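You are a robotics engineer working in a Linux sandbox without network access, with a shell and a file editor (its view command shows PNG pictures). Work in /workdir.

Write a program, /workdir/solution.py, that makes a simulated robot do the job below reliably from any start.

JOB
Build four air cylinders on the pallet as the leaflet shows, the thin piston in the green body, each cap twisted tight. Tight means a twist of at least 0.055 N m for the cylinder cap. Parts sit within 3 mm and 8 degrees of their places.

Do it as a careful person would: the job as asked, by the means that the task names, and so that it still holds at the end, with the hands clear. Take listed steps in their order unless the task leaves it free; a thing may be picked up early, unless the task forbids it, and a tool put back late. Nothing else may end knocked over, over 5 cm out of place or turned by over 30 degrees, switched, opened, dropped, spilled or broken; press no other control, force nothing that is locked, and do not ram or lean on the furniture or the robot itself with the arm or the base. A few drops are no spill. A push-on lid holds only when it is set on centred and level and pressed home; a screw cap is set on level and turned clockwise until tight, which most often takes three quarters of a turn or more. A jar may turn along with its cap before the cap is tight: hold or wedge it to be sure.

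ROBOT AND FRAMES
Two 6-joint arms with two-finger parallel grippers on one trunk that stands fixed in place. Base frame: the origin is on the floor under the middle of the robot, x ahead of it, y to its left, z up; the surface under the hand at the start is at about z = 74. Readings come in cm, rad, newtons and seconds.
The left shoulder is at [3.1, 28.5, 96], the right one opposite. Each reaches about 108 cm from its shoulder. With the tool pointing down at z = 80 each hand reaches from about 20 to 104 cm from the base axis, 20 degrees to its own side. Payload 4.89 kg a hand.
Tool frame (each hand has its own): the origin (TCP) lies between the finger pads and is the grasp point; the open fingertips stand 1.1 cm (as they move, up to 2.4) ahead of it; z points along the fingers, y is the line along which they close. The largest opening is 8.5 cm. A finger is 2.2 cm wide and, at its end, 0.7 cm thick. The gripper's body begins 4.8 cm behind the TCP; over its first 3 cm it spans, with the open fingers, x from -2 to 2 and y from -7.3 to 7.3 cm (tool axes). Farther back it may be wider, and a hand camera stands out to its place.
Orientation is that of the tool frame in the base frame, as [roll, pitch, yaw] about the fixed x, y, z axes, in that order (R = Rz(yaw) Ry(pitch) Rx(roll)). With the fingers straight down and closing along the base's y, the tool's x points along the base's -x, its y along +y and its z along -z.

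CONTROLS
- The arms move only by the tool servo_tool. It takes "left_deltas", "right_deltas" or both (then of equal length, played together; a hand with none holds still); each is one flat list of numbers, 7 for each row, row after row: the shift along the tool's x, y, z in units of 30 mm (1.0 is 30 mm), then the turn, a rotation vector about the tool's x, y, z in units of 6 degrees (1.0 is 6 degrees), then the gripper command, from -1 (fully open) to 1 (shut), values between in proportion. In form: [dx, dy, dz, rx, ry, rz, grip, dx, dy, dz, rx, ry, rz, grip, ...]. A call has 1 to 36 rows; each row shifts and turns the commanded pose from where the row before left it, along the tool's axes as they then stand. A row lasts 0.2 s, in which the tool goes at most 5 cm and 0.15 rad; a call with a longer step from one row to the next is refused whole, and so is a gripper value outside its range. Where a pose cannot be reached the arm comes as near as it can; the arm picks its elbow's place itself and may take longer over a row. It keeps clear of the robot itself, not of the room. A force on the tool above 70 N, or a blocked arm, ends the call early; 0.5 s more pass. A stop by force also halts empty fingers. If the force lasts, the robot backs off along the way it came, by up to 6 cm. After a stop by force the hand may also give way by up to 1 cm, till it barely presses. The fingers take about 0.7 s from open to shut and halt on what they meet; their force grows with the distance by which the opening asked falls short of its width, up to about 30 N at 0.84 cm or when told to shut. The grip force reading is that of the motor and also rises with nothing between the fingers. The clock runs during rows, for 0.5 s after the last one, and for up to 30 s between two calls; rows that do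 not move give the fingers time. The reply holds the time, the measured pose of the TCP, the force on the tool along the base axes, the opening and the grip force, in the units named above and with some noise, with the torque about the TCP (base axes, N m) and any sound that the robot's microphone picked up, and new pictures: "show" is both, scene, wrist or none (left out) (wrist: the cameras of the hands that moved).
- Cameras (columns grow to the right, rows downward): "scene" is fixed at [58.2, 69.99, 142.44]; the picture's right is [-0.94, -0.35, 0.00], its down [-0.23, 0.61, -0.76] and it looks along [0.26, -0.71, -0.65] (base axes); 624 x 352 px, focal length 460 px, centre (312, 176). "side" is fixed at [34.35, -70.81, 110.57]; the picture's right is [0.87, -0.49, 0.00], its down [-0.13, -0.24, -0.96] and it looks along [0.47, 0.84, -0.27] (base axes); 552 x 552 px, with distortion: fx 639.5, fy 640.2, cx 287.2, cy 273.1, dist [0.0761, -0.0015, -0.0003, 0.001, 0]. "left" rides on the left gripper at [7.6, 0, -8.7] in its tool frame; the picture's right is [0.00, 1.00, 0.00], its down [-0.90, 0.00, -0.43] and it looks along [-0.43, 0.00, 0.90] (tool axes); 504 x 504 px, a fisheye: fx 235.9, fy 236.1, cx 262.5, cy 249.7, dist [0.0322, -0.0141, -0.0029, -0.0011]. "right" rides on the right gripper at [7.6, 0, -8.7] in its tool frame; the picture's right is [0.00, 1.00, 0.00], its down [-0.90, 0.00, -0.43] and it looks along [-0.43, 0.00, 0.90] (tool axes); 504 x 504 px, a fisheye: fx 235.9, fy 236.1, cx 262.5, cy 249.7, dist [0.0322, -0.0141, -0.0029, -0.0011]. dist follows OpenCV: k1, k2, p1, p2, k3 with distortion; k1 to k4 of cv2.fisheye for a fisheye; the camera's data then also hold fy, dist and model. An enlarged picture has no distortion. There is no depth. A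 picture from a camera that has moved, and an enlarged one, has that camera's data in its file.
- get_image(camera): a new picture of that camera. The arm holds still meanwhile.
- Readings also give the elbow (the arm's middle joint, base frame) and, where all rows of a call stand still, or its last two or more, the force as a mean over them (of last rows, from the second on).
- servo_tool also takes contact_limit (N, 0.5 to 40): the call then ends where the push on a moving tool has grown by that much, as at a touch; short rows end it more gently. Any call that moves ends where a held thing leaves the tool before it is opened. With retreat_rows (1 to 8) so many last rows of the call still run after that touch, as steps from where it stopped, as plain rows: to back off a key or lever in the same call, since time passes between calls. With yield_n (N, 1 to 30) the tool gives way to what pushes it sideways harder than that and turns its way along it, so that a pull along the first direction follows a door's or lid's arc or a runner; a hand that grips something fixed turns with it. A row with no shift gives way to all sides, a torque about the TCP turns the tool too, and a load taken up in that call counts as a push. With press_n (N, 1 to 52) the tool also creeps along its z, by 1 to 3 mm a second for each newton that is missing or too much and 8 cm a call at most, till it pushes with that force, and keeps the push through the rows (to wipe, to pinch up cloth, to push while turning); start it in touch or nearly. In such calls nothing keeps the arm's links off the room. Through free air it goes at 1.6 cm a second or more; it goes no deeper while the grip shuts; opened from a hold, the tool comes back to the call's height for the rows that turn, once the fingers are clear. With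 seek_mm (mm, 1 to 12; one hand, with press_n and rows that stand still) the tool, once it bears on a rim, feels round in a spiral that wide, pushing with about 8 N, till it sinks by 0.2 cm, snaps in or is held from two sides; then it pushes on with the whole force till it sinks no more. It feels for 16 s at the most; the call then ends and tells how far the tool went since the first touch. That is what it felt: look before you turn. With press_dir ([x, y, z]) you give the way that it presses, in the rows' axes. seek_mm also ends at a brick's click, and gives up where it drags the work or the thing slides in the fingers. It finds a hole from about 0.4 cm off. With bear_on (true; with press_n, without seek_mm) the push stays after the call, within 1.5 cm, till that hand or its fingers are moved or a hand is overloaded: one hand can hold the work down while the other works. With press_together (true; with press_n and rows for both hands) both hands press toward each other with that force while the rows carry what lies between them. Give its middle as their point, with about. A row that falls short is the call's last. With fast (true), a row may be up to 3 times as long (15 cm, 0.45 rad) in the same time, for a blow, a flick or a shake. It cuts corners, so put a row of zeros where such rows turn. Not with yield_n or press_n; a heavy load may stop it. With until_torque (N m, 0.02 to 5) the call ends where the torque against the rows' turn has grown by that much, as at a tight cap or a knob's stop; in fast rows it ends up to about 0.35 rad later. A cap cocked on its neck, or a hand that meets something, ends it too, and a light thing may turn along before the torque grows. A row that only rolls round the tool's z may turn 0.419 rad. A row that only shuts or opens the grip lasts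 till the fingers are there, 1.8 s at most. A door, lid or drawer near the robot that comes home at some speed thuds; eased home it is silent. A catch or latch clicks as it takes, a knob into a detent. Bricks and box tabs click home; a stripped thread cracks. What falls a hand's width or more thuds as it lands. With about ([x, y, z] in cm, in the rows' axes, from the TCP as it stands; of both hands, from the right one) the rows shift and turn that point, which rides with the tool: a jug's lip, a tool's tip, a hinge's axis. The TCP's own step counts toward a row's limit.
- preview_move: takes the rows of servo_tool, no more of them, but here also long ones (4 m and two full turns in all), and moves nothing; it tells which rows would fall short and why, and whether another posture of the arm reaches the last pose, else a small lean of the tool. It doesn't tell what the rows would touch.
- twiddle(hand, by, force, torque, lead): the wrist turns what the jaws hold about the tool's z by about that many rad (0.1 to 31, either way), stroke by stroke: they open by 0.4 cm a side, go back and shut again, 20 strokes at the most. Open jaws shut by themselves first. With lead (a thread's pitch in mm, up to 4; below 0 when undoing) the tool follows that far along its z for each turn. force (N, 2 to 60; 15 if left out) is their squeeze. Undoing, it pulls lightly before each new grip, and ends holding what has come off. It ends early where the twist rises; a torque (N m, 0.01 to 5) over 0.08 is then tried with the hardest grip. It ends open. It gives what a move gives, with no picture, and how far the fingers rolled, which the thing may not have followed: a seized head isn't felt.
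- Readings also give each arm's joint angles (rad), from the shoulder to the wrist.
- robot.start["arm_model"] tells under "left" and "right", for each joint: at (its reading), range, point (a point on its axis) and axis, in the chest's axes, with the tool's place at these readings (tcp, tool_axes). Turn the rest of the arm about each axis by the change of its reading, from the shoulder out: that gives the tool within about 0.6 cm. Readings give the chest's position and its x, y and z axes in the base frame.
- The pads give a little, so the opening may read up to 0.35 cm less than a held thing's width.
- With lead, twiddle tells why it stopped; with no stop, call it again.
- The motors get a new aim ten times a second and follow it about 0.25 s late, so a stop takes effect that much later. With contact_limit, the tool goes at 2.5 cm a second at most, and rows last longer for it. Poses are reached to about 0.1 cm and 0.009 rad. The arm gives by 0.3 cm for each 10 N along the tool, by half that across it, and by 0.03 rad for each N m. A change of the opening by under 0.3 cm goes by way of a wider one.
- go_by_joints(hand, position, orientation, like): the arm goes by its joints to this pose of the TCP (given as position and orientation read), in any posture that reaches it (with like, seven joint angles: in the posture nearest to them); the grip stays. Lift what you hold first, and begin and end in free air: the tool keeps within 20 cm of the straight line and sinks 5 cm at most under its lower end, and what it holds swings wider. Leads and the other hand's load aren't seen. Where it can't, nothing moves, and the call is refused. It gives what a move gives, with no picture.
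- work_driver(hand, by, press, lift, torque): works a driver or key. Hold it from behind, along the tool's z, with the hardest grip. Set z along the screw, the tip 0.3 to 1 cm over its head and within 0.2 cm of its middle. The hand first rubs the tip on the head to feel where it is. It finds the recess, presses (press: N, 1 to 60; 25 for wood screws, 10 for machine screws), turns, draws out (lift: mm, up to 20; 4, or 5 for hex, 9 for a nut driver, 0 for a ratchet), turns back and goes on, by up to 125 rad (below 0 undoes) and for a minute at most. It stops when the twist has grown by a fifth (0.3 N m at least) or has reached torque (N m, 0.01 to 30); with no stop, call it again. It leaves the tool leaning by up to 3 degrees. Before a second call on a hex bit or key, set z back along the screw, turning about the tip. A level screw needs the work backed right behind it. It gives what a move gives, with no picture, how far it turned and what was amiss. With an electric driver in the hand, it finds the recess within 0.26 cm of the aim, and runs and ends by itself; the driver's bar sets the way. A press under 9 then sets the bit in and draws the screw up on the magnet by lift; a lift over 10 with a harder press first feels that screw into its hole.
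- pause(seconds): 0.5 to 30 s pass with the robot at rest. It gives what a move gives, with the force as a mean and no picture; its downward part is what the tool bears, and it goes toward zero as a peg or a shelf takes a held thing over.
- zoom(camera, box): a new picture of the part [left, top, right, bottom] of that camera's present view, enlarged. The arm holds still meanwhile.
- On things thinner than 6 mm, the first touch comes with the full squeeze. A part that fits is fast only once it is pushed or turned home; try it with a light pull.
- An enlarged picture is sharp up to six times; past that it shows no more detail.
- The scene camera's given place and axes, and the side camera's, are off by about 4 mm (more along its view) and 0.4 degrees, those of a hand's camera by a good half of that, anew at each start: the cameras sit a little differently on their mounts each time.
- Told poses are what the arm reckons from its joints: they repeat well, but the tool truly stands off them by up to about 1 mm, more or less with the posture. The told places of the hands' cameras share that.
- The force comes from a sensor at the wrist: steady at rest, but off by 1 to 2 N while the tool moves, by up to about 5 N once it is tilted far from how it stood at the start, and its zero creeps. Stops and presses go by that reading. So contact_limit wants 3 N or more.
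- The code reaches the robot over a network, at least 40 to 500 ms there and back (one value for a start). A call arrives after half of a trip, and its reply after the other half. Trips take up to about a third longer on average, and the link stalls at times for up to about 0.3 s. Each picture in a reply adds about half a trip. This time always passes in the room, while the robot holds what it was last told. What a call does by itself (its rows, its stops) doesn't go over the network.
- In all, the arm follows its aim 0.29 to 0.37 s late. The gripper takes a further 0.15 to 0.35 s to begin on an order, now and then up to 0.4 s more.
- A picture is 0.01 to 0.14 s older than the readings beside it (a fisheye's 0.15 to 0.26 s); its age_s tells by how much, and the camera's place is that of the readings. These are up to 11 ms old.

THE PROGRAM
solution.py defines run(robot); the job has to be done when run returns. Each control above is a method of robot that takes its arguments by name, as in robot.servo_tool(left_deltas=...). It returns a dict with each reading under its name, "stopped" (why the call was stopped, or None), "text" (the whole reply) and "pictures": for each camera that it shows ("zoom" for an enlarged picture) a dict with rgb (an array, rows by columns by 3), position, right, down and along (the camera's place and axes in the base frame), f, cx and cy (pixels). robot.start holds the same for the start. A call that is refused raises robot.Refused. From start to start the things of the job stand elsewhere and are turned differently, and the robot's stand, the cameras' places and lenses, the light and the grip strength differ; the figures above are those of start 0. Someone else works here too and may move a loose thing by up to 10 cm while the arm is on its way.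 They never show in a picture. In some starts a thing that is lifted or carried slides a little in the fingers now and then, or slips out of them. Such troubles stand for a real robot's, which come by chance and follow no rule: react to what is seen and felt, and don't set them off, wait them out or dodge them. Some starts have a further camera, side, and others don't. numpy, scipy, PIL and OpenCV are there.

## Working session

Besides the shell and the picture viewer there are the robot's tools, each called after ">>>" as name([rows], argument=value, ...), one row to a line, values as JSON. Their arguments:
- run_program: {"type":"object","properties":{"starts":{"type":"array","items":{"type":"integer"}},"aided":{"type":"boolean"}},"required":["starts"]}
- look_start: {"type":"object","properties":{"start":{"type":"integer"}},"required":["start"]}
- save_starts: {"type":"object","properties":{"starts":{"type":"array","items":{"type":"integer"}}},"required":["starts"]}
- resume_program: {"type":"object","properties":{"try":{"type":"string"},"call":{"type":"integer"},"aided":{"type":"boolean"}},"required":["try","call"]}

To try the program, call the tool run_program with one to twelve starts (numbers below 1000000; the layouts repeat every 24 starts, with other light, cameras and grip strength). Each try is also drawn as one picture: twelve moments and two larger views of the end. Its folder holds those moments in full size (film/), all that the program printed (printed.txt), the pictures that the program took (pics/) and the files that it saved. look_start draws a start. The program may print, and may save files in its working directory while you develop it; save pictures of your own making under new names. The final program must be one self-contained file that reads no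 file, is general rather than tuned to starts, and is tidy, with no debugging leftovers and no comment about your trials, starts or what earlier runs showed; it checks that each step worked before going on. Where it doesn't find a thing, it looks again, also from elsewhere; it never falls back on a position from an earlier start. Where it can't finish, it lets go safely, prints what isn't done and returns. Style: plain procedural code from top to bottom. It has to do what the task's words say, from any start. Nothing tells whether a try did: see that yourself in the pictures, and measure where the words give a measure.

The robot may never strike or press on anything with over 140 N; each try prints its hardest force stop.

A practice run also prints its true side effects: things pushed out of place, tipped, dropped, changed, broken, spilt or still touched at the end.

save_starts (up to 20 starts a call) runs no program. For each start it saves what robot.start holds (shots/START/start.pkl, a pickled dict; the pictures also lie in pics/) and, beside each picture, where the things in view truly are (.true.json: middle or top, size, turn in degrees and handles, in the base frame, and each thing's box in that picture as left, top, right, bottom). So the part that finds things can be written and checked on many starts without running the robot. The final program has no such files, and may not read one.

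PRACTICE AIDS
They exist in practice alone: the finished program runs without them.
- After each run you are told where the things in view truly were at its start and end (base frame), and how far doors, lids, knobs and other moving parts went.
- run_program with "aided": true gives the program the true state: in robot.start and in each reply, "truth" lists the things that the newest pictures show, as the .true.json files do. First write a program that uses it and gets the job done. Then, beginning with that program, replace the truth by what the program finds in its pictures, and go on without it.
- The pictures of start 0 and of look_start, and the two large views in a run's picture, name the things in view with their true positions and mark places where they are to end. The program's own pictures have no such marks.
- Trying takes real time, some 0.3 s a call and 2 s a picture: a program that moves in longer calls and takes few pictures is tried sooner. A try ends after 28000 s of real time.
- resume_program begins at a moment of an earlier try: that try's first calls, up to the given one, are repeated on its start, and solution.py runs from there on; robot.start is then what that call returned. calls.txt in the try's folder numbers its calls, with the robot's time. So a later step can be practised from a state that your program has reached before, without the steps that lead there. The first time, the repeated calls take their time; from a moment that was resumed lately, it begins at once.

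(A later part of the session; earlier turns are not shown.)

```bash
cd /workdir && cat dev/p0_head.py dev/p1_vision.py dev/p2_models.py
```

```text
"""Build four air cylinders on the pallet: bodies, pistons, springs, then caps, each cap twisted tight.

The hand cameras are calibrated on the fingers and then survey the table. Each part is found by its colour, measured
by fitting a model of its edges, and measured again in the fingers, together with the opening that is to take it.
After any trouble the table is surveyed anew and the step is repeated. Lengths are in cm, in the base frame.
"""
from itertools import product

import cv2
import numpy as np
from scipy import ndimage
from scipy.spatial.transform import Rotation

UP = np.array([0.0, 0.0, 1.0])
TABLE = 74.0
CAMERA_PLACE = np.array([7.6, 0.0, -8.7])
CAMERA_AXES = np.array([[0, -0.9029, -0.4299], [1, 0, 0], [0, -0.4299, 0.9029]])
EDGE_TRUST = 0.1
CHANNELS = {"grey": lambda r, g, b: (r + g + b) / 3,
            "orange": lambda r, g, b: np.minimum(r - b, 1.5 * (r - g)),
            "green": lambda r, g, b: np.minimum(g - r, 2 * (g - b)),
            "blue": lambda r, g, b: b - g,
            "yellow": lambda r, g, b: np.minimum(g - b, r - b) - np.maximum(r - g, 0) / 2,
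            "red": lambda r, g, b: r - g + 2 * np.minimum(b - g, 0),
            "pale": lambda r, g, b: 2 * np.minimum(np.minimum(r, g), b) - np.maximum(np.maximum(r, g), b)}
LEAST_TINT = {"orange": 0.5, "green": 0.25, "blue": 0.38, "yellow": 0.1, "red": -0.05, "pale": 0.1}

# Each kind of part: height and radius (cm), and the channel in which it stands out.
PARTS = {"orange body": (2.5, 2.0, "orange"), "green body": (2.26, 2.0, "green"), "cap": (0.8, 2.0, "yellow"),
         "silver body": (2.5, 2.0, "pale"), "wide piston": (2.1, 0.98, "blue"), "thin piston": (2.1, 0.79, "yellow"),
         "spring": (1.45, 0.735, "red")}
ROD = 0.385
UPRIGHT = (1, 1, 0.01, 1e-4, 1e-4)
POCKET_RADIUS = 2.07
PALLET_TOP = 78.04
POCKET_DEPTH = 0.62
LABEL = (4.6, 0.25, 0.65, 2.6)

# The leaflet's arrangement, in the pallet's frame: x toward the label, y to the left of that.
POCKETS = [((3.315, 5.78), ("orange body", "wide piston", "spring", "cap")),
           ((3.315, -5.78), ("silver body", "wide piston", "spring", "cap")),
           ((-3.315, 5.78), ("green body", "thin piston", "spring", "cap")),
           ((-3.315, -5.78), ("orange body", "wide piston", "spring", "cap"))]

# How each family is gripped (cm): its width there, and how far under its top the fingertips reach.
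GRIPS = {"body": (4.0, 1.15), "piston": (0.77, 0.6), "spring": (1.47, 0.5), "cap": (4.0, 0.38)}
LEAST_SHARE = {"body": 0.45, "piston": 0.55, "spring": 0.42, "cap": 0.4}
CAP_SKIRT = 0.37
CAP_RISE = 0.43
BORE_FLOOR = 0.27
PISTON_HEAD = 0.42
TWIST = 0.075
GIVE = np.array([0.015, 0.015, 0.03])

SIDES = {"left": 1, "right": -1}
STRETCH = 81.2
# The hand and the obstacles are taken as larger than they are, so a little overlap is still tried, with care.
LEAST_ROOM = -1.2
CARRY_HEIGHT = 87.5
HOVER = 3.5
TILTS = range(-65, 36, 5)
# The gripper's body, camera and last wrist joint as spheres in the tool frame: x, y, z, radius.
HAND_BODY = [(0, 0, -7.5, 2.7), (0, 0, -11.5, 4.3), (0, 0, -15, 4.3), (0, 0, -19, 4.3), (0, 0, -24.2, 5.0),
             (7.6, 0, -9.5, 2.8), (5, 0, -11.5, 2.5), (-4, 0, -11, 2.0)]

CELL = 0.125
MAP_X, MAP_Y = np.arange(50, 118, CELL), np.arange(-56, 62, CELL)

state = {}


def unit(v):
    return v / np.maximum(np.linalg.norm(v, axis=-1, keepdims=True), 1e-9)


def family(kind):
    return kind.split()[-1]


def project(view, points):
    q = (points - view["eye"]) @ view["axes"]
    return q[..., :2] / np.maximum(q[..., 2:], 1e-3) * view["f"] + view["centre"]


def sample(image, pixels):
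    """Bilinear values at pixels; those outside the picture repeat its border."""
    return ndimage.map_coordinates(image, [pixels[..., 1], pixels[..., 0]], order=1, mode="nearest")


def channel(view, name):
    """One grey picture in which things of the named colour are bright."""
    if name not in view:
        view[name] = cv2.GaussianBlur(CHANNELS[name](*cv2.split(view["rgb"])), (0, 0), 0.7)
    return view[name]


def image_normals(view, points, along, outward):
    """Pixels of edge points and the unit normals there, pointing to the edge's outer side."""
    pixels = project(view, points)
    t = project(view, points + 0.01 * along) - pixels
    n = unit(t[:, ::-1] * [-1, 1])
    side = np.sum((project(view, points + 0.01 * outward) - pixels) * n, axis=1)
    return pixels, n * np.where(side < 0, -1, 1)[:, None]


def placed(view, model, position, axes):
    """A model's visible edges at a pose: channel, points in its own frame, pixels and normals."""
    for name, points, along, outward in model(view, axes.T @ (view["eye"] - position)):
        pixels, normals = image_normals(view, position + points @ axes.T, along @ axes.T, outward @ axes.T)
        seen = sample(view["hidden"], pixels) == 0 if "hidden" in view else slice(None)
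        yield name, points[seen], pixels[seen], normals[seen]


def edge_scores(view, model, position, axes, shifts, step):
    """For positions shifted on a grid, how well the model's edges lie on the picture's."""
    blur = max(1.0, 0.45 * step * view["f"] / np.linalg.norm(view["eye"] - position))
    blur, total, count = round(blur, 1), np.zeros(len(shifts)), 0
    for name, points, _, normals in placed(view, model, position, axes):
        if (name, blur) not in view:
            smooth = cv2.GaussianBlur(channel(view, name), (0, 0), blur)
            g = np.dstack(np.gradient(smooth)[::-1]) * blur
            view[name, blur] = np.pad(g / (np.linalg.norm(g, axis=2, keepdims=True) + 2.0), ((1, 1), (1, 1), (0, 0)))
        g = view[name, blur]
        pixels = project(view, (position + points[::2] @ axes.T) + shifts[:, None])
        u = np.clip(np.rint(pixels).astype(int) + 1, 0, np.array(g.shape[1::-1]) - 1)
        total -= np.sum(g[u[..., 1], u[..., 0]] * normals[::2], axis=(1, 2))
        count += len(points[::2])
    return total / max(count, 1)


def best_shift(view, model, position, axes, shifts, step):
    scores = edge_scores(view, model, position, axes, shifts, step)
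    return position + shifts[np.argmax(scores)], scores.max()


def find_edges(image, pixels, normals, reach):
    """Along each normal, the steepest fall within reach: its offset in pixels and its strength."""
    t = np.arange(-reach - 3, reach + 3.01, 0.5)
    profiles = sample(image, pixels[:, None] + t[None, :, None] * normals[:, None])
    fall = -2 * ndimage.gaussian_filter1d(profiles, 1.6, axis=1, order=1, mode="nearest")[:, 5:-5]
    t = t[5:-5]
    peak = (fall[:, 1:-1] >= fall[:, :-2]) & (fall[:, 1:-1] > fall[:, 2:])
    k = np.argmax(np.where(peak, fall[:, 1:-1] * (1 - 0.5 * (t[1:-1] / reach) ** 2), -1), axis=1) + 1
    i = np.arange(len(pixels))
    a, b, c = fall[i, k - 1], fall[i, k], fall[i, k + 1]
    offset = t[k] + 0.25 * np.clip((a - c) / np.minimum(a - 2 * b + c, -1e-9), -1, 1)
    inside = np.all((pixels > 2) & (pixels < np.array(image.shape[::-1]) - 3), axis=1)
    return offset, np.where(peak[i, k - 1] & inside, b, 0)


def fit_model(views, model, position, axes, spread, reaches=(7, 4, 2.5, 2)):
    """Refine a pose until the model's edges lie on the pictures' edges.

    spread: how far the pose may be off, as three shifts (cm) and three turns (rad) in the base axes.
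    Returns the pose and the share of the edges that was found.
    """
    spread = np.array(spread, float)
    total = np.zeros(6)
    for reach in reaches:
        rows, offsets, weights = [], [], []
        for view in views:
            for name, points, pixels, normals in placed(view, model, position, axes):
                offset, strength = find_edges(channel(view, name), pixels, normals, reach)
                arms = points @ axes.T
                moves = [e + 0 * arms for e in np.eye(3)] + [np.cross(e, arms) for e in np.eye(3)]
                rows.append(np.column_stack([
                    np.sum((project(view, position + arms + 1e-4 * m) - pixels) * normals, axis=1) / 1e-4
                    for m in moves]))
                offsets.append(offset)
                weights.append(np.clip(strength / 2.5 - 0.2, 0, 1))
        rows, offsets, weights = np.vstack(rows), np.concatenate(offsets), np.concatenate(weights)
        step = np.zeros(6)
        for scale in np.geomspace(reach, reach / 4, 6):
            w = weights / (1 + ((offsets - rows @ step) / scale) ** 2) ** 2 * EDGE_TRUST
            step = np.linalg.solve(rows.T @ (rows * w[:, None]) + np.diag(spread ** -2.0),
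                                   rows.T @ (w * offsets) - total / spread ** 2)
        total += step
        position = position + step[:3]
        axes = Rotation.from_rotvec(step[3:]).as_matrix() @ axes
    tolerance = max(1.3, 0.02 * views[0]["f"] / np.linalg.norm(views[0]["eye"] - position))
    found = (np.abs(offsets - rows @ step) < tolerance) & (weights > 0.15)
    return position, axes, float(np.sum(found) / max(len(found), 20))


def ring(name, radius, height, sign=1, eye=None, side=0, count=72):
    """A level circle, bright inside (sign 1) or outside; side 1 keeps the arc that faces the eye, -1 the rest."""
    a = np.arange(count) * 2 * np.pi / count
    out = np.column_stack([np.cos(a), np.sin(a), 0 * a])
    if side:
        out = out[side * (out @ eye - radius) > 0]
    return name, out * radius + [0, 0, height], np.cross(UP, out), out * sign


def flanks(name, radius, low, high, eye, count=10):
    """The two straight lines of an upright cylinder's outline."""
    reach = np.hypot(eye[0], eye[1])
    count = count if reach > radius + 2 else 0
    half = np.arccos(min(1.0, radius / reach))
    a = np.arctan2(eye[1], eye[0]) + np.repeat([-half, half], count)
    out = np.column_stack([np.cos(a), np.sin(a), 0 * a])
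    return name, out * radius + np.outer(np.tile(np.linspace(low, high, count), 2), UP), UP + 0 * out, out


def tip_depth(gap):
    """How far the fingertips stand ahead of the TCP at an opening."""
    return np.sqrt(5.7 ** 2 - (gap / 2 - 0.58) ** 2) - 3.27


def finger_model(view, eye):
    """The edges of the two finger pads in the tool frame, at the opening of that view."""
    inner, base = view["gap"] / 2 + 0.004, tip_depth(view["gap"]) - 3.70
    edges = []
    for s in (-1, 1):
        for x, y, z, outward in ((1.095, 0.159, np.linspace(0.2, 3.0, 20), (0, -s, 0)),
                                 (1.095, 0.666, np.linspace(0.2, 2.3, 20), (0, s, 0)),
                                 (-1.095, 0.0, np.linspace(0.3, 3.0, 20), (0, s, 0)),
                                 (1.095, np.linspace(0.25, 0.6, 8), 0.0, (0, 0, -1)),
                                 (1.095, np.linspace(0.05, 0.6, 10), 3.381, (0, 0, -1))):
            points = np.column_stack(np.broadcast_arrays(x, s * (inner + y), base + z))
            outward = outward + 0 * points
            edges.append(("grey", points, np.cross(outward, [1, 0, 0]), outward))
    return edges


def grid(step, *ranges):
    """Shifts on a grid that reaches so far along x, y and z."""
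    lines = [np.arange(-np.floor(r / step), np.floor(r / step) + 1) * step for r in ranges]
    return np.stack(np.meshgrid(*lines), axis=-1).reshape(-1, 3)


def mount_from_fingers(views):
    """The camera's true place and axes in the tool frame, from pictures given in that frame."""
    position, axes = np.zeros(3), np.eye(3)
    for step, reach in ((0.12, 0.85), (0.04, 0.2)):
        position, _ = best_shift(views[0], finger_model, position, axes, grid(step, reach, reach, reach), step)
    position, axes, found = fit_model(views, finger_model, position, axes, [0.5] * 3 + [0.005] * 3, (10, 7, 4, 3, 2))
    return axes.T @ (views[0]["eye"] - position), axes.T @ views[0]["axes"], found


def finger_mask(view, position, axes, gap):
    """The part of a hand camera's picture that the fingers cover."""
    mask = np.zeros(view["rgb"].shape[:2], np.uint8)
    tip = tip_depth(gap)
    for s in (-1, 1):
        corners = np.array([[x, s * (gap / 2 + y), tip + z] for x in (-1.15, 1.15)
                            for y, z in ((-0.03, 0.03), (0.75, 0.03), (-0.03, -3.8), (2.4, -3.8), (1.6, -1.5))])
        pixels = project(view, position + corners @ axes.T)
        cv2.fillConvexPoly(mask, cv2.convexHull(np.rint(pixels).astype(np.int32)), 255)
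    return mask


def body_edges(kind, eye):
    top, radius, colour = PARTS[kind]
    bore = 0.885 if kind == "green body" else 1.075
    return [ring("grey", 1.232, top - 0.03), ring("grey", 1.722, top - 0.01, -1), ring("grey", bore, top - 0.02, -1),
            ring(colour, radius, top - 0.02)]


def piston_edges(kind, eye):
    _, radius, colour = PARTS[kind]
    name, points, along, outward = ring(colour, radius, 0.39, 1, eye, -1)
    sight = eye - points
    reach = np.clip(-np.sum(points[:, :2] * sight[:, :2], axis=1) / np.sum(sight[:, :2] ** 2, axis=1), 0,
                    1.7 / sight[:, 2])
    clear = np.linalg.norm((points + reach[:, None] * sight)[:, :2], axis=1) > ROD
    edges = [(name, points[clear], along[clear], outward[clear]), ring(colour, radius, 0.03, 1, eye, 1)]
    if np.hypot(eye[0], eye[1]) > 0.42 * eye[2]:
        edges.append(ring(colour, ROD, 2.03, 1, eye, -1, 36))
    return edges


def spring_edges(kind, eye):
    """Both sides of the coiled wire."""
    turns = np.linspace(0, 4.5, 130)
    a = 2 * np.pi * turns
    wire = np.column_stack([0.685 * np.cos(a), 0.685 * np.sin(a), np.interp(turns, [0.55, 3.95], [0.07, 1.4])])
    along = unit(np.gradient(wire, axis=0))
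    across = unit(np.cross(along, eye - wire))
    return [("red", wire + 0.05 * s * across, along, s * across) for s in (-1, 1)]


def cap_edges(kind, eye):
    return [ring("yellow", 2.0, 0.76, 1, count=108), ring("yellow", 0.5, 0.78, -1, count=36)]


def part_model(kind):
    """The edges of a part that stands upright with the middle of its foot at the origin."""
    edges = {"body": body_edges, "piston": piston_edges, "spring": spring_edges, "cap": cap_edges}[family(kind)]
    return lambda view, eye: edges(kind, eye)


def top_model(kind):
    """What shows of a piston or a spring that stands in a body."""
    if kind == "spring":
        return lambda view, eye: [(name, *(a[arrays[0][:, 2] > 1.05] for a in arrays))
                                  for name, *arrays in spring_edges(kind, eye)]
    return lambda view, eye: [ring(PARTS[kind][2], ROD - 0.02, 2.07, count=36)]


def cylinders(kind):
    """A part's outer shape as a stack of cylinders: the radius, the lower and the upper end of each."""
    height, radius, _ = PARTS[kind]
    if "piston" in kind:
        return [(radius, 0, PISTON_HEAD), (ROD, PISTON_HEAD, height)]
    return [(radius, CAP_SKIRT * (kind == "cap"), height)]


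def extent(kind, direction):
    """How far a part reaches from its middle in a direction, which is given in the part's own axes."""
    across, middle = np.hypot(direction[0], direction[1]), PARTS[kind][0] / 2
    return max(radius * across + (end - middle) * direction[2] for radius, *ends in cylinders(kind) for end in ends)


def outline_model(kind):
    """The outline of a part as it is seen from any side."""
    def model(view, eye):
        edges, colour = [], PARTS[kind][2]
        for radius, low, high in cylinders(kind):
            arcs = [ring(colour, radius - 0.01, z - 0.03 * s, 1, eye, np.sign(s * (z - eye[2])), int(45 * radius))
                    for z, s in ((low, -1), (high, 1))]
            sides = flanks(colour, radius, low + 0.05, high - 0.05, eye, int(7 * (high - low)))
            for (_, points, along, outward), end in zip((*arcs, sides), (-UP, UP, 0)):
                clear = np.ones(len(points), bool)
                for r, a, b in set(cylinders(kind)) - {(radius, low, high)}:
                    x, y, z = (points + np.arange(-2.5, 2.5, 0.07)[:, None, None] * unit(eye - points)).T
                    clear = ~np.any((np.hypot(x, y) < r) & (a < z) & (z < b), axis=1)
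                edges.append((colour, points[clear], along[clear], (outward + end)[clear]))
        return edges
    return model


def attitudes(kind):
    """The axes of a part that stands, leans or lies, as far as its outline tells these apart."""
    piston = "piston" in kind
    lying = [(106 if piston else 90, heading) for heading in range(0, 360 if piston else 180, 10)]
    leaning = product((22, 45, 68) + (87, 130, 155) * piston, range(0, 360, 30))
    return Rotation.from_euler("yz", [(0, 0), *lying, *leaning] + [(180, 0)] * piston, degrees=True).as_matrix()


def match_part(views, kind, model, axes, middles, step):
    """The best of many places for the middle of a part with these axes: its score in all views, its foot and axes."""
    feet = middles - PARTS[kind][0] / 2 * axes[:, 2]
    centre = feet.mean(axis=0)
    scores = sum(edge_scores(view, model, centre, axes, feet - centre, step) for view in views)
    return scores.max(), feet[np.argmax(scores)], axes


def contrast_at(view, points):
    grey = sample(channel(view, "grey"), project(view, points))
    return grey.std() / grey.mean()


def end_for_end(kind, foot, axes):
    """The other pose that gives a body, a spring or a cap the same outline."""
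    _, low, high = cylinders(kind)[0]
    return foot + (low + high) * axes[:, 2], axes * [1, -1, -1]


def right_way_round(views, kind, foot, axes):
    """Turn a pose end for end where need be: a body's closed end and a cap's top look plain, their other ends don't."""
    _, low, high = cylinders(kind)[0]
    poses = [(foot, axes), end_for_end(kind, foot, axes)]
    level, outward = (high, 1) if kind == "cap" else (low, -1)
    view, end = max(product(views, (0, 1)), key=lambda c: outward * unit(c[0]["eye"] - foot) @ poses[c[1]][1][:, 2])
    rings = np.array([ring("", radius, level)[1] for radius in np.arange(0.75, 1.8, 0.1)])
    pixels = project(view, poses[end][0] + rings @ poses[end][1].T)
    grey = sample(channel(view, "grey"), pixels)[:, ~sample(view["hidden"], pixels).any(axis=0)]
    ribs = np.median(np.abs(np.diff(np.log(grey + 5), axis=0)).max(axis=0)) if grey.size else 0
    note("  ribs %.3f" % ribs, end="")
    return poses[end if ribs < 0.15 else 1 - end]


def fit_fallen(views, kind, rests):
    """Find how a part lies that rests on one of many points: its foot, its axes and the share of its edges found."""
    model, reaches = outline_model(kind), (9, 6, 4, 2.5, 2)
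    tries = [match_part(views, kind, model, axes, rests + extent(kind, -axes[2]) * UP, 0.25)
             for axes in attitudes(kind)]
    if kind == "spring":
        _, foot, axes = max(tries, key=lambda t: t[0])
        middles = foot + PARTS[kind][0] / 2 * axes[:, 2] + grid(0.07, 0.28, 0.28, 0.21)
        model, reaches = part_model(kind), (5, 3, 2)
        tries = [match_part(views, kind, model, axes @ turned(spin), middles, 0.07)
                 for axes in attitudes(kind) for spin in np.arange(12) * np.pi / 6]
    fits = [fit_model(views, model, foot, axes, [0.3] * 3 + [0.2] * 3, reaches)
            for _, foot, axes in sorted(tries, key=lambda t: -t[0])[:8]]
    foot, axes, share = max(fits, key=lambda fit: fit[2])
    return *(right_way_round(views, kind, foot, axes) if family(kind) in ("body", "cap") else (foot, axes)), share


def pocket_model(view, eye):
    return [ring("grey", POCKET_RADIUS, 0, -1)]


def turned(angle):
    return Rotation.from_rotvec(angle * UP).as_matrix()


def fit_part(views, kind, position, axes, reach, spread):
    """Search a part within reach of a position, then fit it: its foot, its axes and the share found."""
    model = part_model(kind)
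    spins = np.arange(16) * np.pi / 8 if kind == "spring" else [0.0]
    step = max(0.04, reach / 12)
    shifts = grid(step, reach, reach, 0)
    tries = [(*best_shift(views[0], model, position, axes @ turned(a), shifts, step), a) for a in spins]
    if step > 0.04:
        position = max(tries, key=lambda t: t[1])[0]
        return fit_part(views, kind, position, axes, min(0.4, 2.5 * step), spread)
    position, _, spin = max(tries, key=lambda t: t[1])
    return fit_model(views, model, position, axes @ turned(spin), [*spread, 0.5 if kind == "spring" else 1e-4])


def rectangle(x, y, half_x, half_y, corner):
    """The sides of a level rectangle that is bright inside, up to so far from its corners."""
    edges = []
    for outward, half, length in (([1, 0, 0], half_x, half_y - corner), ([0, 1, 0], half_y, half_x - corner)):
        for s in (-1, 1):
            out = s * np.tile(outward, (int(6 * length) + 2, 1))
            along = np.cross(UP, out)
            points = [x, y, 0] + half * out + np.linspace(-length, length, len(out))[:, None] * along
            edges.append(("grey", points, along, out))
    return edges


def pallet_model(view, eye):
    """The pallet's top plate with its label, its middle hole and its empty pockets, from the middle of that plate."""
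    name, points, along, outward = ring("grey", POCKET_RADIUS, 0, -1, count=40)
    rims = [(name, points + [*p["seat"], 0], along, outward) for p in state["pockets"] if not p["contents"]]
    return rectangle(0, 0, 5.5, 8.3, 1.3) + rectangle(*LABEL, 0.1) + [ring("grey", 0.3, 0, -1, count=16)] + rims
```

```bash
cd /workdir && cat dev/p3_motion.py dev/p4_survey.py
```

```text
class Trouble(Exception):
    """A step did not go as it should."""


def call(control, **arguments):
    """Use a control that moves or waits, and keep its readings."""
    state["now"] = getattr(state["robot"], control)(**arguments)
    return state["now"]


def reading(hand, name):
    return np.array(state["now"][f"{hand}_{name}"], float)


def tool_pose(hand):
    return reading(hand, "position"), Rotation.from_euler("xyz", reading(hand, "orientation")).as_matrix()


def tool_axes(yaw, tilt):
    """Fingers down with the camera toward the robot, then leant away from the camera and turned (degrees)."""
    return Rotation.from_euler("yz", [-tilt, yaw], degrees=True).as_matrix() @ np.diag([-1.0, 1.0, -1.0])


def yaw_and_tilt(axes):
    return np.degrees([np.arctan2(-axes[0, 1], axes[1, 1]), np.arctan2(-axes[2, 0], -axes[2, 2])])


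def follow(hand, poses, settle=1, **options):
    """Send the tool through poses, one row each. Returns why it stopped early, or None."""
    rows = []
    position, axes = state["aim"][hand]
    for goal, goal_axes in poses + poses[-1:] * settle:
        turn = Rotation.from_matrix(axes.T @ goal_axes).as_rotvec(degrees=True)
        rows.append([*(axes.T @ (goal - position) / 3), *(turn / 6), state["grip"][hand]])
        position, axes = goal, goal_axes
    for first in range(0, len(rows), 36):
        deltas = np.ravel(rows[first:first + 36]).tolist()
        reply = call("servo_tool", show="none", **{f"{hand}_deltas": deltas}, **options)
        stopped = reply["stopped"] or ("out of reach" if "out of reach" in reply["text"] else None)
        if stopped:
            break
    if stopped or "press_n" in options:
        position, axes = tool_pose(hand)
    if "press_n" in options:
        position = position - axes @ (GIVE * (axes.T @ reading(hand, "ft_force")))
    state["aim"][hand] = (position, axes)
    return stopped


def line(start, goal, step=4.0, turn=0.13):
    """Poses along the straight way between two poses."""
    rotation = Rotation.from_matrix(start[1].T @ goal[1]).as_rotvec()
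    count = int(np.ceil(max(1, np.linalg.norm(goal[0] - start[0]) / step, np.linalg.norm(rotation) / turn)))
    return [(start[0] + t * (goal[0] - start[0]), start[1] @ Rotation.from_rotvec(t * rotation).as_matrix())
            for t in np.arange(1, count + 1) / count]


def glide(hand, poses, **options):
    """Follow poses through free air and check the arrival. The tracked aim is drawn toward the measured pose."""
    stopped = follow(hand, poses, **options)
    (goal, goal_axes), (stands, axes) = poses[-1], tool_pose(hand)
    off = Rotation.from_matrix(goal_axes.T @ axes).as_rotvec()
    if stopped or np.linalg.norm(stands - goal) > 0.6 or np.linalg.norm(off) > 0.04:
        state["aim"][hand] = (stands, axes)
        note("glide failed", hand, stopped, goal, stands, off, extra(state["now"]))
        raise Trouble(f"the {hand} hand did not arrive ({stopped or 'off its aim'})")
    state["aim"][hand] = (goal + 0.4 * (stands - goal), goal_axes @ Rotation.from_rotvec(0.4 * off).as_matrix())


def move(hand, position, axes=None, step=4.0):
    aim = state["aim"][hand]
    glide(hand, line(aim, (position, aim[1] if axes is None else axes), step))


def rise(hand, by):
    """Go straight up, and go on where the call ends because the fingers leave what they touched."""
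    goal = (tool_pose(hand)[0] + by * UP, state["aim"][hand][1])
    for _ in range(3):
        stopped = follow(hand, line(state["aim"][hand], goal, 1.0))
        if not stopped and np.linalg.norm(tool_pose(hand)[0] - goal[0]) < 0.3:
            break
        state["aim"][hand] = tool_pose(hand)


def lower(hand, by, step=0.15, limit=4):
    """Go slowly straight down. Returns whether something was touched on the way."""
    position, axes = state["aim"][hand]
    return bool(follow(hand, line((position, axes), (position - by * UP, axes), step), contact_limit=limit))


def downward(hand):
    """The way in the tool's axes along which a press pushes straight down, allowing for how the arm gives."""
    return unit(GIVE * -state["aim"][hand][1][2]).tolist()


def set_gap(hand, gap):
    grip = float(np.clip(1 - 2 * gap / 8.5, -1, 1))
    if grip != state["grip"][hand]:
        state["grip"][hand] = grip
        follow(hand, [state["aim"][hand]], settle=3)
    return float(reading(hand, "finger_gap"))


def look(hand, point, radius):
    """An enlarged picture from a hand's camera of all that lies within radius of a point."""
    position, axes = tool_pose(hand)
    place, mount = state["mount"][hand]
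    eye, camera = position + axes @ place, axes @ mount
    lens = state["lens"][hand]
    q = (point - eye) @ camera
    angle = np.arctan2(np.hypot(q[0], q[1]), q[2])
    bent = angle * np.polyval([*lens["dist"][::-1], 1], angle ** 2)
    half = np.clip(lens["f"] * np.arcsin(min(0.9, radius / np.linalg.norm(q))), 32, 200)
    middle = np.clip(lens["f"] * bent * unit(q[:2]) + [lens["cx"], lens["cy"]], half, 503 - half)
    box = np.rint([*(middle - half), *(middle + half)]).astype(int).tolist()
    picture = state["robot"].zoom(camera=hand, box=box)["pictures"]["zoom"]
    view = {"rgb": picture["rgb"].astype(np.float32), "eye": eye, "axes": camera, "f": picture["f"],
            "centre": np.array([picture["cx"], picture["cy"]]), "gap": float(reading(hand, "finger_gap"))}
    view["hidden"] = finger_mask(view, position, axes, view["gap"])
    return view


def calibrate(hand):
    """Find how the hand's camera sits on its mount from the edges of the finger pads."""
    views = []
    for gap, radius in ((5, 3.85), (2, 2.45)):
        set_gap(hand, gap)
        position, axes = tool_pose(hand)
        view = look(hand, position, radius)
        del view["hidden"]
        views.append({**view, "eye": axes.T @ (view["eye"] - position), "axes": axes.T @ view["axes"]})
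    place, mount, found = mount_from_fingers(views)
    note("calib", hand, place - CAMERA_PLACE, found)
    if found > 0.6:
        state["mount"][hand] = (place, mount)
    return found > 0.6


def begin(robot):
    state.update(robot=robot, now=robot.start, aim={}, grip={}, mount={}, lens={}, held=None, hand=None, trouble=None,
                 parts=[], pallet=None, fixed=np.zeros((0, 4)), mapped=False, failed=[],
                 pockets=[{"seat": seat, "wanted": wanted, "contents": [], "tight": False} for seat, wanted in POCKETS])
    for hand in SIDES:
        state["aim"][hand] = tool_pose(hand)
        state["grip"][hand] = -1.0
        state["mount"][hand] = (CAMERA_PLACE, CAMERA_AXES)
        state["lens"][hand] = robot.get_image(camera=hand)["pictures"][hand]


def top_view(view, height):
    """A picture redrawn on a level plane, on the grid MAP_X by MAP_Y, and where it is valid."""
    points = np.dstack(np.broadcast_arrays(MAP_X[:, None], MAP_Y[None, :], height))
    pixels = project(view, points).astype(np.float32)
    rgb = cv2.remap(view["rgb"], pixels, None, cv2.INTER_LINEAR, borderMode=cv2.BORDER_REPLICATE)
    hidden = cv2.remap(view["hidden"], pixels, None, cv2.INTER_NEAREST, borderValue=255)
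    return rgb, hidden == 0


def disc(outer, inner=-1.0):
    """A kernel that takes the mean over a disc or a ring."""
    r = np.hypot(*np.meshgrid(*[np.arange(-int(outer / CELL), int(outer / CELL) + 1) * CELL] * 2))
    kernel = ((r <= outer) & (r > inner)).astype(np.float32)
    return kernel / kernel.sum()


def spots(view, kind, ground):
    """Places on a level where something of a part's colour and size stands out: (contrast, foot)."""
    height, radius, colour = PARTS[kind]
    rgb, valid = top_view(view, ground + (0.4 if "piston" in kind else 0.8 * height))
    brightness = np.maximum(rgb.mean(axis=2), 25)
    if colour == "pale":
        tint = ndimage.gaussian_gradient_magnitude(np.log(brightness), 0.8) * 2.5
    else:
        tint = CHANNELS[colour](*cv2.split(rgb)) / brightness
    coloured = np.clip((tint - LEAST_TINT[colour]) / 0.25, 0, 1)
    inside = cv2.filter2D(coloured, -1, disc(radius, 0.9 if "body" in kind else -1))
    contrast = inside - 1.5 * cv2.filter2D(coloured, -1, disc(radius + 1.3, radius + 0.4))
    valid = ndimage.minimum_filter(valid, int(2 * radius / CELL) + 3)
    peaks = valid & (contrast == ndimage.maximum_filter(contrast, int(3 / CELL))) & (contrast > 0.15)
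    return [(contrast[i, j], np.array([MAP_X[i], MAP_Y[j], ground])) for i, j in np.argwhere(peaks)]


def middle_of(part):
    return part["foot"] + PARTS[part["kind"]][0] / 2 * part["axes"][:, 2]


def parts_at(place, parts, margin):
    return [p for p in parts if np.linalg.norm((middle_of(p) - place)[:2]) < PARTS[p["kind"]][1] + margin]


def on_leaflet(place):
    return np.hypot(*(state["leaflets"][:, :2] - place[:2]).T).min() < 1


def find_parts(views, kind):
    """The parts of a kind that stand on the table apart from the known ones, the surest first."""
    found = []
    for contrast, foot, view in sorted([(*s, v) for v in views for s in spots(v, kind, TABLE)], key=lambda s: -s[0]):
        if parts_at(foot, state["parts"] + found, 0.9) or on_leaflet(foot) or on_pallet(foot, 0):
            continue
        foot, axes, share = fit_part([view], kind, foot, np.eye(3), 0.6, UPRIGHT)
        if share > (0.3 if kind == "spring" else 0.6):
            found.append({"kind": kind, "foot": foot, "axes": axes, "score": share + contrast})
    return sorted(found, key=lambda p: -p["score"])


def foot_in(pocket, layer):
    """Where the foot of a layer's part stands once it is in its pocket."""
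    levels = (0, BORE_FLOOR, BORE_FLOOR + PISTON_HEAD, PARTS[pocket["wanted"][0]][0] - CAP_SKIRT)
    return pocket["place"] + (levels[layer] - POCKET_DEPTH) * UP


def without_known(view, kind):
    """A copy of a view in which the known parts of a kind's colour, loose or built in, are painted over."""
    known = [(p["kind"], p["foot"], p["axes"]) for p in state["parts"]]
    for pocket in state["pockets"]:
        known += [(built, foot_in(pocket, layer), np.eye(3)) for layer, built in enumerate(pocket["contents"])]
    rgb, ground = view["rgb"].copy(), np.median(view["rgb"], axis=(0, 1)).tolist()
    for other, foot, axes in known:
        for radius, *ends in cylinders(other) * (PARTS[other][2] == PARTS[kind][2]):
            outline = foot + np.vstack([ring("", radius + 0.2, z)[1] for z in ends]) @ axes.T
            if np.all((outline - view["eye"]) @ view["axes"][:, 2] > 1):
                cv2.fillConvexPoly(rgb, cv2.convexHull(np.rint(project(view, outline)).astype(np.int32)), ground)
    return {"rgb": rgb, **{name: view[name] for name in ("eye", "axes", "f", "centre", "hidden")}}


def likely_places(views, kind, near):
    """Places on the table or the pallet where a part that went astray near a point may lie, the likeliest first."""
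    rated, places = [], []
    for view, ground in product([without_known(view, kind) for view in views], (TABLE, PALLET_TOP)):
        for contrast, place in spots(view, kind, ground):
            crossing = place + (view["eye"] - place) * (PALLET_TOP + 1 - ground) / (view["eye"][2] - ground)
            if on_pallet(crossing, 0) == (ground > TABLE) and not on_leaflet(place):
                filled = any(p["contents"] and np.linalg.norm(p["place"] - place) < 2.5 for p in state["pockets"])
                taken = filled or bool(parts_at(place, state["parts"], 0.9))
                rated.append((contrast - 0.015 * np.linalg.norm((place - near)[:2]) - 0.4 * taken, place))
    for _, place in sorted(rated, key=lambda r: -r[0]):
        if all(np.linalg.norm(place - p) > 2.2 for p in places):
            places.append(place)
    return places


def on_pallet(points, margin):
    position, axes = state["pallet"]
    return np.all(np.abs((points[..., :2] - position[:2]) @ axes[:2, :2]) < np.add([6.1, 8.8], margin), axis=-1)


def plan_view(views, height):
    """All pictures merged on a level plane, as a view from far above."""
    total, weight = 0.0, 1e-6
    for view in views:
        rgb, valid = top_view(view, height)
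        share = np.minimum(ndimage.distance_transform_edt(valid), 40)[..., None] * view["f"] ** 2
        total, weight = total + rgb * share, weight + share
    return {"rgb": (total / weight).astype(np.float32), "eye": np.array([MAP_X[0], MAP_Y[0], height + 1000]),
            "axes": np.array([[0, 1, 0], [1, 0, 0], [0, 0, -1.0]]), "f": 1000 / CELL, "centre": np.zeros(2)}


def find_pallet(plan):
    """The middle of the pallet's plate, its axes and the share of its edges found; near its last place if known."""
    middle, axes = state["pallet"] or (np.array([84, 6, PALLET_TOP]), np.eye(3))
    shifts, most = (grid(0.4, 11, 11, 0), 48) if state["pallet"] else (grid(0.6, 15, 26, 0), 90)
    tries = [(*best_shift(plan, pallet_model, middle, axes @ turned(a), shifts, 0.5), a)
             for a in np.radians(np.arange(-most, most, 6))]
    position, _, angle = max(tries, key=lambda t: t[1])
    spread = (1, 1, 1e-4, 1e-5, 1e-5, 0.1)
    return fit_model([plan], pallet_model, position, axes @ turned(angle), spread, (6, 4, 2.5, 2))


def table_edge(views, beyond):
    """The y of the table's left edge, which is the first long line along x to the left of beyond."""
    for view in views:
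        rgb, valid = top_view(view, TABLE)
        slope = ndimage.gaussian_filter(np.log(rgb + 10), (2, 1.5, 0), order=(0, 1, 0))
        rows = (MAP_X > 66) & (MAP_X < 82)
        line_strength = np.linalg.norm(np.median(slope[rows], axis=0), axis=1)
        lines = (line_strength > 0.01) & valid[rows].all(axis=0) & (MAP_Y > beyond) & (MAP_Y < beyond + 30)
        if lines.any():
            return MAP_Y[np.argmax(lines)]
    return beyond + 2


def as_posts(top):
    """A map of heights as upright posts 1 cm apart: x, y, radius, top."""
    top = ndimage.maximum_filter(top, 5)[2::8, 2::8]
    i, j = np.nonzero(top > 0)
    return np.column_stack([MAP_X[2::8][i], MAP_Y[2::8][j], np.full(len(i), 0.55), top[i, j]])


def find_leaflets(views):
    """The leaflets, which lean back from where warm paper begins behind the pallet, as posts."""
    middle = state["pallet"][0]
    rgb = plan_view(views, TABLE)["rgb"] + 5
    warmth = cv2.blur(np.log(rgb[..., 0] / rgb[..., 2]), (5, 3))
    change = np.roll(warmth, -4, axis=0) - np.roll(warmth, 4, axis=0)
    edge = (change > 0.14) & (change < 0.6) & (np.abs(MAP_X - middle[0] - 12) < 5)[:, None]
    edge = ndimage.binary_opening(edge, np.ones((2, 40)))
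    starts = np.where(edge.any(axis=0), MAP_X[np.argmax(edge, axis=0)] + 0.3, np.inf)
    behind = np.abs(MAP_Y - middle[1]) < 14
    starts[behind] = np.minimum(starts[behind], min(starts[np.abs(MAP_Y - middle[1]) < 20].min(), middle[0] + 11))
    depth = MAP_X[:, None] - np.where(starts < ndimage.minimum_filter(starts, 160) + 2.5, starts, np.inf)
    return as_posts(np.where((depth > 0.3) & (depth < 17), np.minimum(TABLE + 1.96 * depth, 100.5), 0))


def find_others(views):
    """The cabinet beside the table and the things of the next workplace, as posts."""
    points = np.dstack(np.meshgrid(MAP_X, MAP_Y, indexing="ij"))
    middle = state["pallet"][0]
    thing, seen = np.all(points < [middle[0] + 8, middle[1] - 12], axis=2), False
    for part in state["parts"]:
        thing &= np.linalg.norm(points - middle_of(part)[:2], axis=2) > PARTS[part["kind"]][1] + 1.0
    for view in views:
        rgb, valid = top_view(view, TABLE)
        shade = np.log(rgb + 5)
        ground = ndimage.median_filter(shade[::8, ::8], (13, 13, 1)).repeat(8, axis=0).repeat(8, axis=1)
        tape = ndimage.maximum_filter(CHANNELS["yellow"](*cv2.split(rgb)) > 0.3 * rgb.mean(axis=2), 7)
        thing &= ndimage.grey_closing((np.abs(shade - ground).max(axis=2) > 0.2) & ~tape, 13) | ~valid
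        seen = seen | valid
    top = np.where(ndimage.grey_opening(thing & seen & (points[..., 0] > 62), 10), TABLE + 8.3, 0)
    edge = table_edge(views, max([middle[1] + 12] + [p["foot"][1] + 2.5 for p in state["parts"]]))
    return as_posts(np.where(np.abs(points[..., 1] - edge - 12.8) < 9, 90.7, top))
```

```bash
cd /workdir && cat dev/p5_plan.py
```

```text
def hand_spheres(gap):
    """The hand as spheres in the tool frame: x, y, z, radius."""
    tip, half = tip_depth(gap), gap / 2
    finger = [(half + 0.35, tip - 0.4, 0.4), (half + 0.35, tip - 1.5, 0.4), (half + 0.9, tip - 2.8, 0.6),
              (half + 1.6, tip - 4.3, 1.0), (half + 2.2, tip - 5.4, 1.2), (5.6, -7.5, 1.6)]
    return [(x, s * y, z, r) for y, z, r in finger for x in (-0.7, 0.7) for s in (-1, 1)] + HAND_BODY


def obstacles(spare=None):
    """All that stands in the way, as posts. What stands at the point spare is left out, and the pallet under it."""
    things = [(*middle_of(p)[:2], PARTS[p["kind"]][1] + 0.4 * (1 - abs(p["axes"][2, 2])),
               middle_of(p)[2] + extent(p["kind"], p["axes"][2])) for p in state["parts"]]
    things += [(*p["place"][:2], 2.0, PALLET_TOP + 2.4) for p in state["pockets"] if p["contents"]]
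    things = [t for t in things if spare is None or np.hypot(t[0] - spare[0], t[1] - spare[1]) > 1]
    if state["pallet"] and (spare is None or not on_pallet(spare, 0)):
        position, axes = state["pallet"]
        things += [(*p[:2], 0.7, PALLET_TOP) for p in position + grid(0.9, 5.5, 8.2, 0) @ axes.T]
    return np.vstack([state["fixed"], *things])


def clearance(centres, radius, posts):
    """How far balls stay from the posts and, unless they are as small as the fingers, from the table."""
    low, high = centres.min(axis=0) - radius - 5, centres.max(axis=0) + radius + 5
    near = posts[np.all((posts[:, :2] > low[:2]) & (posts[:, :2] < high[:2]), axis=1) & (posts[:, 3] > low[2])]
    aside = np.maximum(np.linalg.norm(centres[:, None, :2] - near[:, :2], axis=2) - near[:, 2], 0)
    above = np.maximum(centres[:, 2:] - near[:, 3], 0)
    least = np.hypot(aside, above).min(axis=1, initial=99)
    return (np.minimum(least, centres[:, 2] - TABLE) if radius > 1.5 else least) - radius


def room(hand, poses, spheres, posts):
    """For each pose, how far (up to 3 cm) hand and arm stay from the posts and the arm from its limits.

    What the arm lacks counts threefold, since only the hand feels a touch.
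    """
    positions, axes = (np.array(v) for v in zip(*poses))
    side = SIDES[hand]
    shoulder = np.array([6, 42 * side, 96])
    wrist = positions - 24.2 * axes[:, :, 2] - shoulder
    heading = np.arctan2(wrist[:, 1], wrist[:, 0]) + side * np.arcsin(13.4 / np.hypot(wrist[:, 0], wrist[:, 1]))
    outward = side * np.column_stack([-np.sin(heading), np.cos(heading), 0 * heading])
    across = np.cross(axes[:, :, 2], side * outward)
    wrist += 13.4 * outward - 10 * unit(across)
    stretch = np.linalg.norm(wrist, axis=1)
    bend = np.sqrt(np.maximum(40.85 ** 2 - stretch ** 2 / 4, 0))
    elbow = 0.52 * wrist + bend[:, None] * unit(np.cross(wrist, side * outward))
    roll = np.arccos(np.clip(-np.sum(unit(across) * axes[:, :, 0], axis=1), -1, 1))
    arm = np.min([STRETCH - stretch, 20 * (3.0 - roll), 20 * (np.linalg.norm(across, axis=1) - 0.3),
                  *(clearance(shoulder + wrist - d * outward, 6.5, posts) for d in (0.7, 7.4, 13.4)),
                  *(clearance(shoulder + wrist + t * (elbow - wrist), 5, posts) for t in (0.2, 0.4, 0.6, 0.8))], axis=0)
    gripper = [clearance(positions + axes @ s[:3], s[3], posts) for s in np.array(spheres)]
    return np.min([arm, 3 * arm, *gripper], axis=0, initial=3)


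def tip_pose(tip, yaw, tilt, gap):
    """The tool's pose with a point between its fingertips, the nearer to their lower corners the more it leans."""
    axes = tool_axes(yaw, tilt)
    return tip - axes @ [np.clip(0.02 * tilt, -0.9, 0.9), 0, tip_depth(gap)], axes


def best_yaw(hand, tip, tilt, gap, sweep=0):
    """The yaw that leaves the most room at a point and above it, also when turned on by sweep: (room, yaw)."""
    yaws = np.arange(-120 - sweep, 121, 5)
    poses = [tip_pose(tip + up * UP, yaw + turn, tilt, gap)
             for yaw in yaws for up in (0, HOVER) for turn in {0, sweep / 2, sweep}]
    rooms = room(hand, poses, hand_spheres(gap), obstacles(tip)).reshape(len(yaws), -1).min(axis=1)
    best = np.argmax(np.minimum(rooms, 1.5) - 0.002 * np.abs(yaws + sweep / 2))
    return min(rooms[best], 1.5), yaws[best]


def grip_height(kind):
    return PARTS[kind][0] - GRIPS[family(kind)][1]


def mouth_of(pocket):
    """The middle of the opening that takes a pocket's next part."""
    height = PARTS[pocket["wanted"][0]][0] - POCKET_DEPTH if pocket["contents"] else 0
    return np.array([*pocket["place"][:2], PALLET_TOP + height])


def plan_carry(kind, start, goal, steepest):
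    """The hand and lean that best serve a part at both places: (room, hand, tilt, first yaw, second yaw)."""
    plans, gap = [], 2 * PARTS[kind][1] + 1.2
    for hand in SIDES:
        for tilt in np.arange(0, steepest + 1, 2.5):
            first, yaw = best_yaw(hand, start + grip_height(kind) * UP, tilt, gap)
            second, end_yaw = best_yaw(hand, goal + grip_height(kind) * UP, tilt, gap, -25 * (kind == "cap"))
            least = min(first, second)
            merit = least + 0.2 * (first + second) - 0.02 * tilt + 0.002 * SIDES[hand] * (start[1] + goal[1])
            plans.append((merit, (least, hand, tilt, yaw, end_yaw)))
            if least >= 1.5:
                break
    return max(plans, key=lambda plan: plan[0])[1]


def free_spot(y=0):
    """A free place on the table before the pallet, near a given y; both hands reach the middle."""
    middle, posts = state["pallet"][0], obstacles()
    places = np.array([middle[0] - 13, middle[1], TABLE]) + grid(1.0, 3, 22, 0)
    apart = (np.linalg.norm(places[:, None, :2] - posts[:, :2], axis=2) - posts[:, 2]).min(axis=1)
    return places[np.argmax(np.minimum(apart, 6) - 0.05 * np.abs(places[:, 1] - y))]


def grip_pose(part, yaw, tilt):
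    """How the fingers take a part by its widest piece, however it lies: the pose, the width, how much they cover."""
    kind, axis, middle, axes = part["kind"], part["axes"][:, 2], middle_of(part), tool_axes(yaw, tilt)
    x, y, z = axes.T
    _, low, high = cylinders(kind)[0]
    point = part["foot"] + (low + high) / 2 * axis
    point = point + y * ((middle - point) @ y)
    point = point - x * np.clip(0.04 * tilt * abs(axis[2]) - 0.45 * (x @ axis), -0.9, 0.9)
    width = extent(kind, y @ part["axes"]) + extent(kind, -y @ part["axes"])
    rims = [mouth_of(p)[2] for p in state["pockets"] if p["contents"] and np.linalg.norm((p["place"] - middle)[:2]) < 1]
    ground = max([middle[2] - extent(kind, -part["axes"][2]), *rims])
    depth = min(0.6, (point[2] - 1.1 * abs(x[2]) - ground - 0.12) / -z[2])
    return point + (depth - tip_depth(width)) * z, axes, width, depth + abs(axis @ z) * (high - low) / 2


def grips_on(part, hand):
    """The grips by which a hand can take a fallen part: (merit, room, pose, width, opening).

    A square grip, centred and wide open, is best; the others serve where there is no room for it or it has failed.
    """
    axis, posts = part["axes"][:, 2], obstacles(middle_of(part))
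    for yaw in np.degrees(np.arctan2(axis[1], axis[0])) + np.arange(0, 360, 15):
        grips, (aside, across, _) = [], tool_axes(yaw, 0).T
        for tilt in TILTS:
            position, axes, width, cover = grip_pose(part, yaw, tilt)
            merit = 2 * min(cover, 0.42) - 0.004 * abs(tilt) - 2 * min((axis @ across) ** 2, 1 - (axis @ across) ** 2)
            grips += [(merit - abs(s), position + s * aside, axes) for s in (0, -0.55, 0.55) if cover > 0.12]
        for slack in (1.2, 0.5) * bool(grips):
            poses = [(position + up * UP, axes) for _, position, axes in grips for up in (0, HOVER)]
            rooms = room(hand, poses, hand_spheres(width + slack), posts).reshape(-1, 2).min(axis=1)
            for (merit, position, axes), left in zip(grips, rooms):
                merit += 0.8 * slack + 2 * min(left, 0.4) + 6 * min(left, 0.1) - 1.2 * failures_at(position, across)
                yield merit, left, (position, axes), width, width + slack


def failures_at(position, across=None):
    """How many grips have failed near a place; with across, only those that closed along much the same line."""
    return sum(np.linalg.norm(position - p) < 4 and (across is None or abs(across @ y) > 0.94)
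               for p, y in state["failed"])


def plan_righting(part):
    """The grip, and the way of setting down, that leave a fallen part most nearly upright.

    Returns the room that is left, the hand, the grip, and the place, yaw and tilt to set down with.
    """
    kind, plans = part["kind"], []
    foot, axes = end_for_end(kind, part["foot"], part["axes"])
    either_way = [part] + [{"kind": kind, "foot": foot, "axes": axes}] * (kind == "spring")
    ups = np.array([tool_axes(0, tilt)[2] for tilt in TILTS])
    for hand in SIDES:
        places = [free_spot(y * SIDES[hand]) for y in (12, 0, -12)]
        ends = [max(((*best_yaw(hand, spot + 0.3 * UP, tilt, 2 * PARTS[kind][1] + 1), tilt, spot) for spot in places),
                    key=lambda end: end[0]) for tilt in TILTS]
        ease = np.array([2 * min(left, 0.8) - 0.004 * abs(tilt) for left, _, tilt, _ in ends])
        for lying in either_way:
            for merit, first, (position, axes), *widths in grips_on(lying, hand):
                merits = merit + ease - np.arccos(np.clip(ups @ axes.T @ lying["axes"][:, 2], -1, 1))
                second, yaw, tilt, spot = ends[np.argmax(merits)]
                plans.append((merits.max(), (min(first, second), hand, (position, axes, *widths), (spot, yaw, tilt))))
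    return max(plans, key=lambda plan: plan[0], default=(0, (-np.inf, None, None, None)))[1]


def viewpoints(place):
    """Up to three poses, each with its hand, that show a place from different sides, past fingers and other things."""
    target, posts, options, chosen = place + 0.8 * UP, obstacles(), [], []
    for yaw, tilt, aside, distance in product(range(-90, 91, 30), (-30, -5, 20), (-0.45, 0, 0.45), (19, 26)):
        axes = tool_axes(yaw, tilt)
        sight = axes @ unit(np.array([-0.15, aside, 1]))
        clear = np.minimum(clearance(target - np.outer(np.arange(1, 7), sight), 0, posts), 2).mean()
        options.append((1.5 * clear - 0.003 * abs(yaw) - 0.05 * distance - 2 * abs(sight[2] + 0.9), sight,
                        (target - distance * sight - axes @ CAMERA_PLACE, axes)))
    rooms = {hand: room(hand, [pose for _, _, pose in options], hand_spheres(2.3), posts) for hand in SIDES}
    options = [(merit + 0.3 * (hand == state["hand"]), sight, hand, pose)
               for hand in SIDES for (merit, sight, pose), left in zip(options, rooms[hand]) if left > 1]
    for _ in range(3 * bool(options)):
        chosen.append(max(options, key=lambda o: o[0] + sum(
            3 * min(np.linalg.norm(o[1] - c[1]), 0.6) + 0.3 * (o[2] == c[2]) for c in chosen)))
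    return [(hand, pose) for _, _, hand, pose in chosen]


def plan_hover(point, gap, sweep=0):
    """The best way to stand over a point and to turn there by sweep: (room, yaw, hand, tilt)."""
    plans = [(*best_yaw(hand, point, tilt, gap, sweep), hand, tilt) for hand in SIDES for tilt in range(0, 36, 5)]
    return max(plans, key=lambda p: p[0] - 0.03 * p[3] + 0.2 * (p[2] == state["hand"]))


def ways(start, goal):
    """Ways between two poses at carrying height: the plainest first, then drawn back, upright or turning round."""
    (yaw, tilt), (end_yaw, end_tilt) = yaw_and_tilt(start[1]), yaw_and_tilt(goal[1])
    shortest = (end_yaw - yaw + 180) % 360 - 180
    for turn, lean, (limit, level) in product((shortest, shortest - np.copysign(360, shortest)), (1, 0),
                                              ((120, 0), (86, 0), (78, 0), (70, 8))):
        first, last = (np.array([min(p[0], limit), p[1], max(p[2], CARRY_HEIGHT + level)]) for p in (start[0], goal[0]))
        middle = [(first + t * (last - first), tool_axes(yaw + t * turn, lean * (tilt + t * (end_tilt - tilt))))
                  for t in np.linspace(0, 1, 2 + int(abs(turn) / 40))]
        stops = [start, (first, start[1]), *middle[lean:len(middle) - lean], (last, goal[1]), goal]
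        yield [pose for a, b in zip(stops, stops[1:]) for pose in line(a, b, 3.0)]


def travel(hand, position, axes):
    """Go to a pose by the first way that leaves room enough; where the best one is tight, slowly and feeling."""
    start, gap, posts = state["aim"][hand], float(reading(hand, "finger_gap")), obstacles()
    spheres = hand_spheres(gap) + [(0, 0, tip_depth(gap), gap / 2)] * bool(state["held"])
    at_start, at_goal = room(hand, [start, (position, axes)], spheres, posts)
    best = (-np.inf, None)
    for poses in ways(start, (position, axes)):
        least = room(hand, poses, spheres, posts).min()
        if least > best[0] + 0.1:
            best = (least, poses)
        if least > min(at_start, at_goal, 1.0) - 0.1:
            break
    note("  travel", hand, position.round(1), np.array([best[0], at_start, at_goal]).round(1)) if best[0] < 0.4 else None
    if best[0] < min(at_start - 0.3, LEAST_ROOM):
        raise Trouble(f"the {hand} hand has no clear way")
    glide(hand, best[1], **({"contact_limit": 10} if best[0] < 0.1 else {}))


def park(hand):
    travel(hand, np.array([52, 36 * SIDES[hand], 104.0]), tool_axes(0, 0))


def use(hand):
    """Make way for a hand: the one that worked before it goes aside."""
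    if state["hand"] not in (hand, None):
        park(state["hand"])
    state["hand"] = hand


def hover(point, gap, sweep=0):
    """Bring the better placed hand over a point. Returns that hand."""
    _, yaw, hand, tilt = plan_hover(point, gap, sweep)
    note("hover", point.round(1), "%.1f" % _, yaw, hand, tilt)
    use(hand)
    set_gap(hand, gap)
    travel(hand, *tip_pose(point + HOVER * UP, yaw, tilt, gap))
    return hand
```

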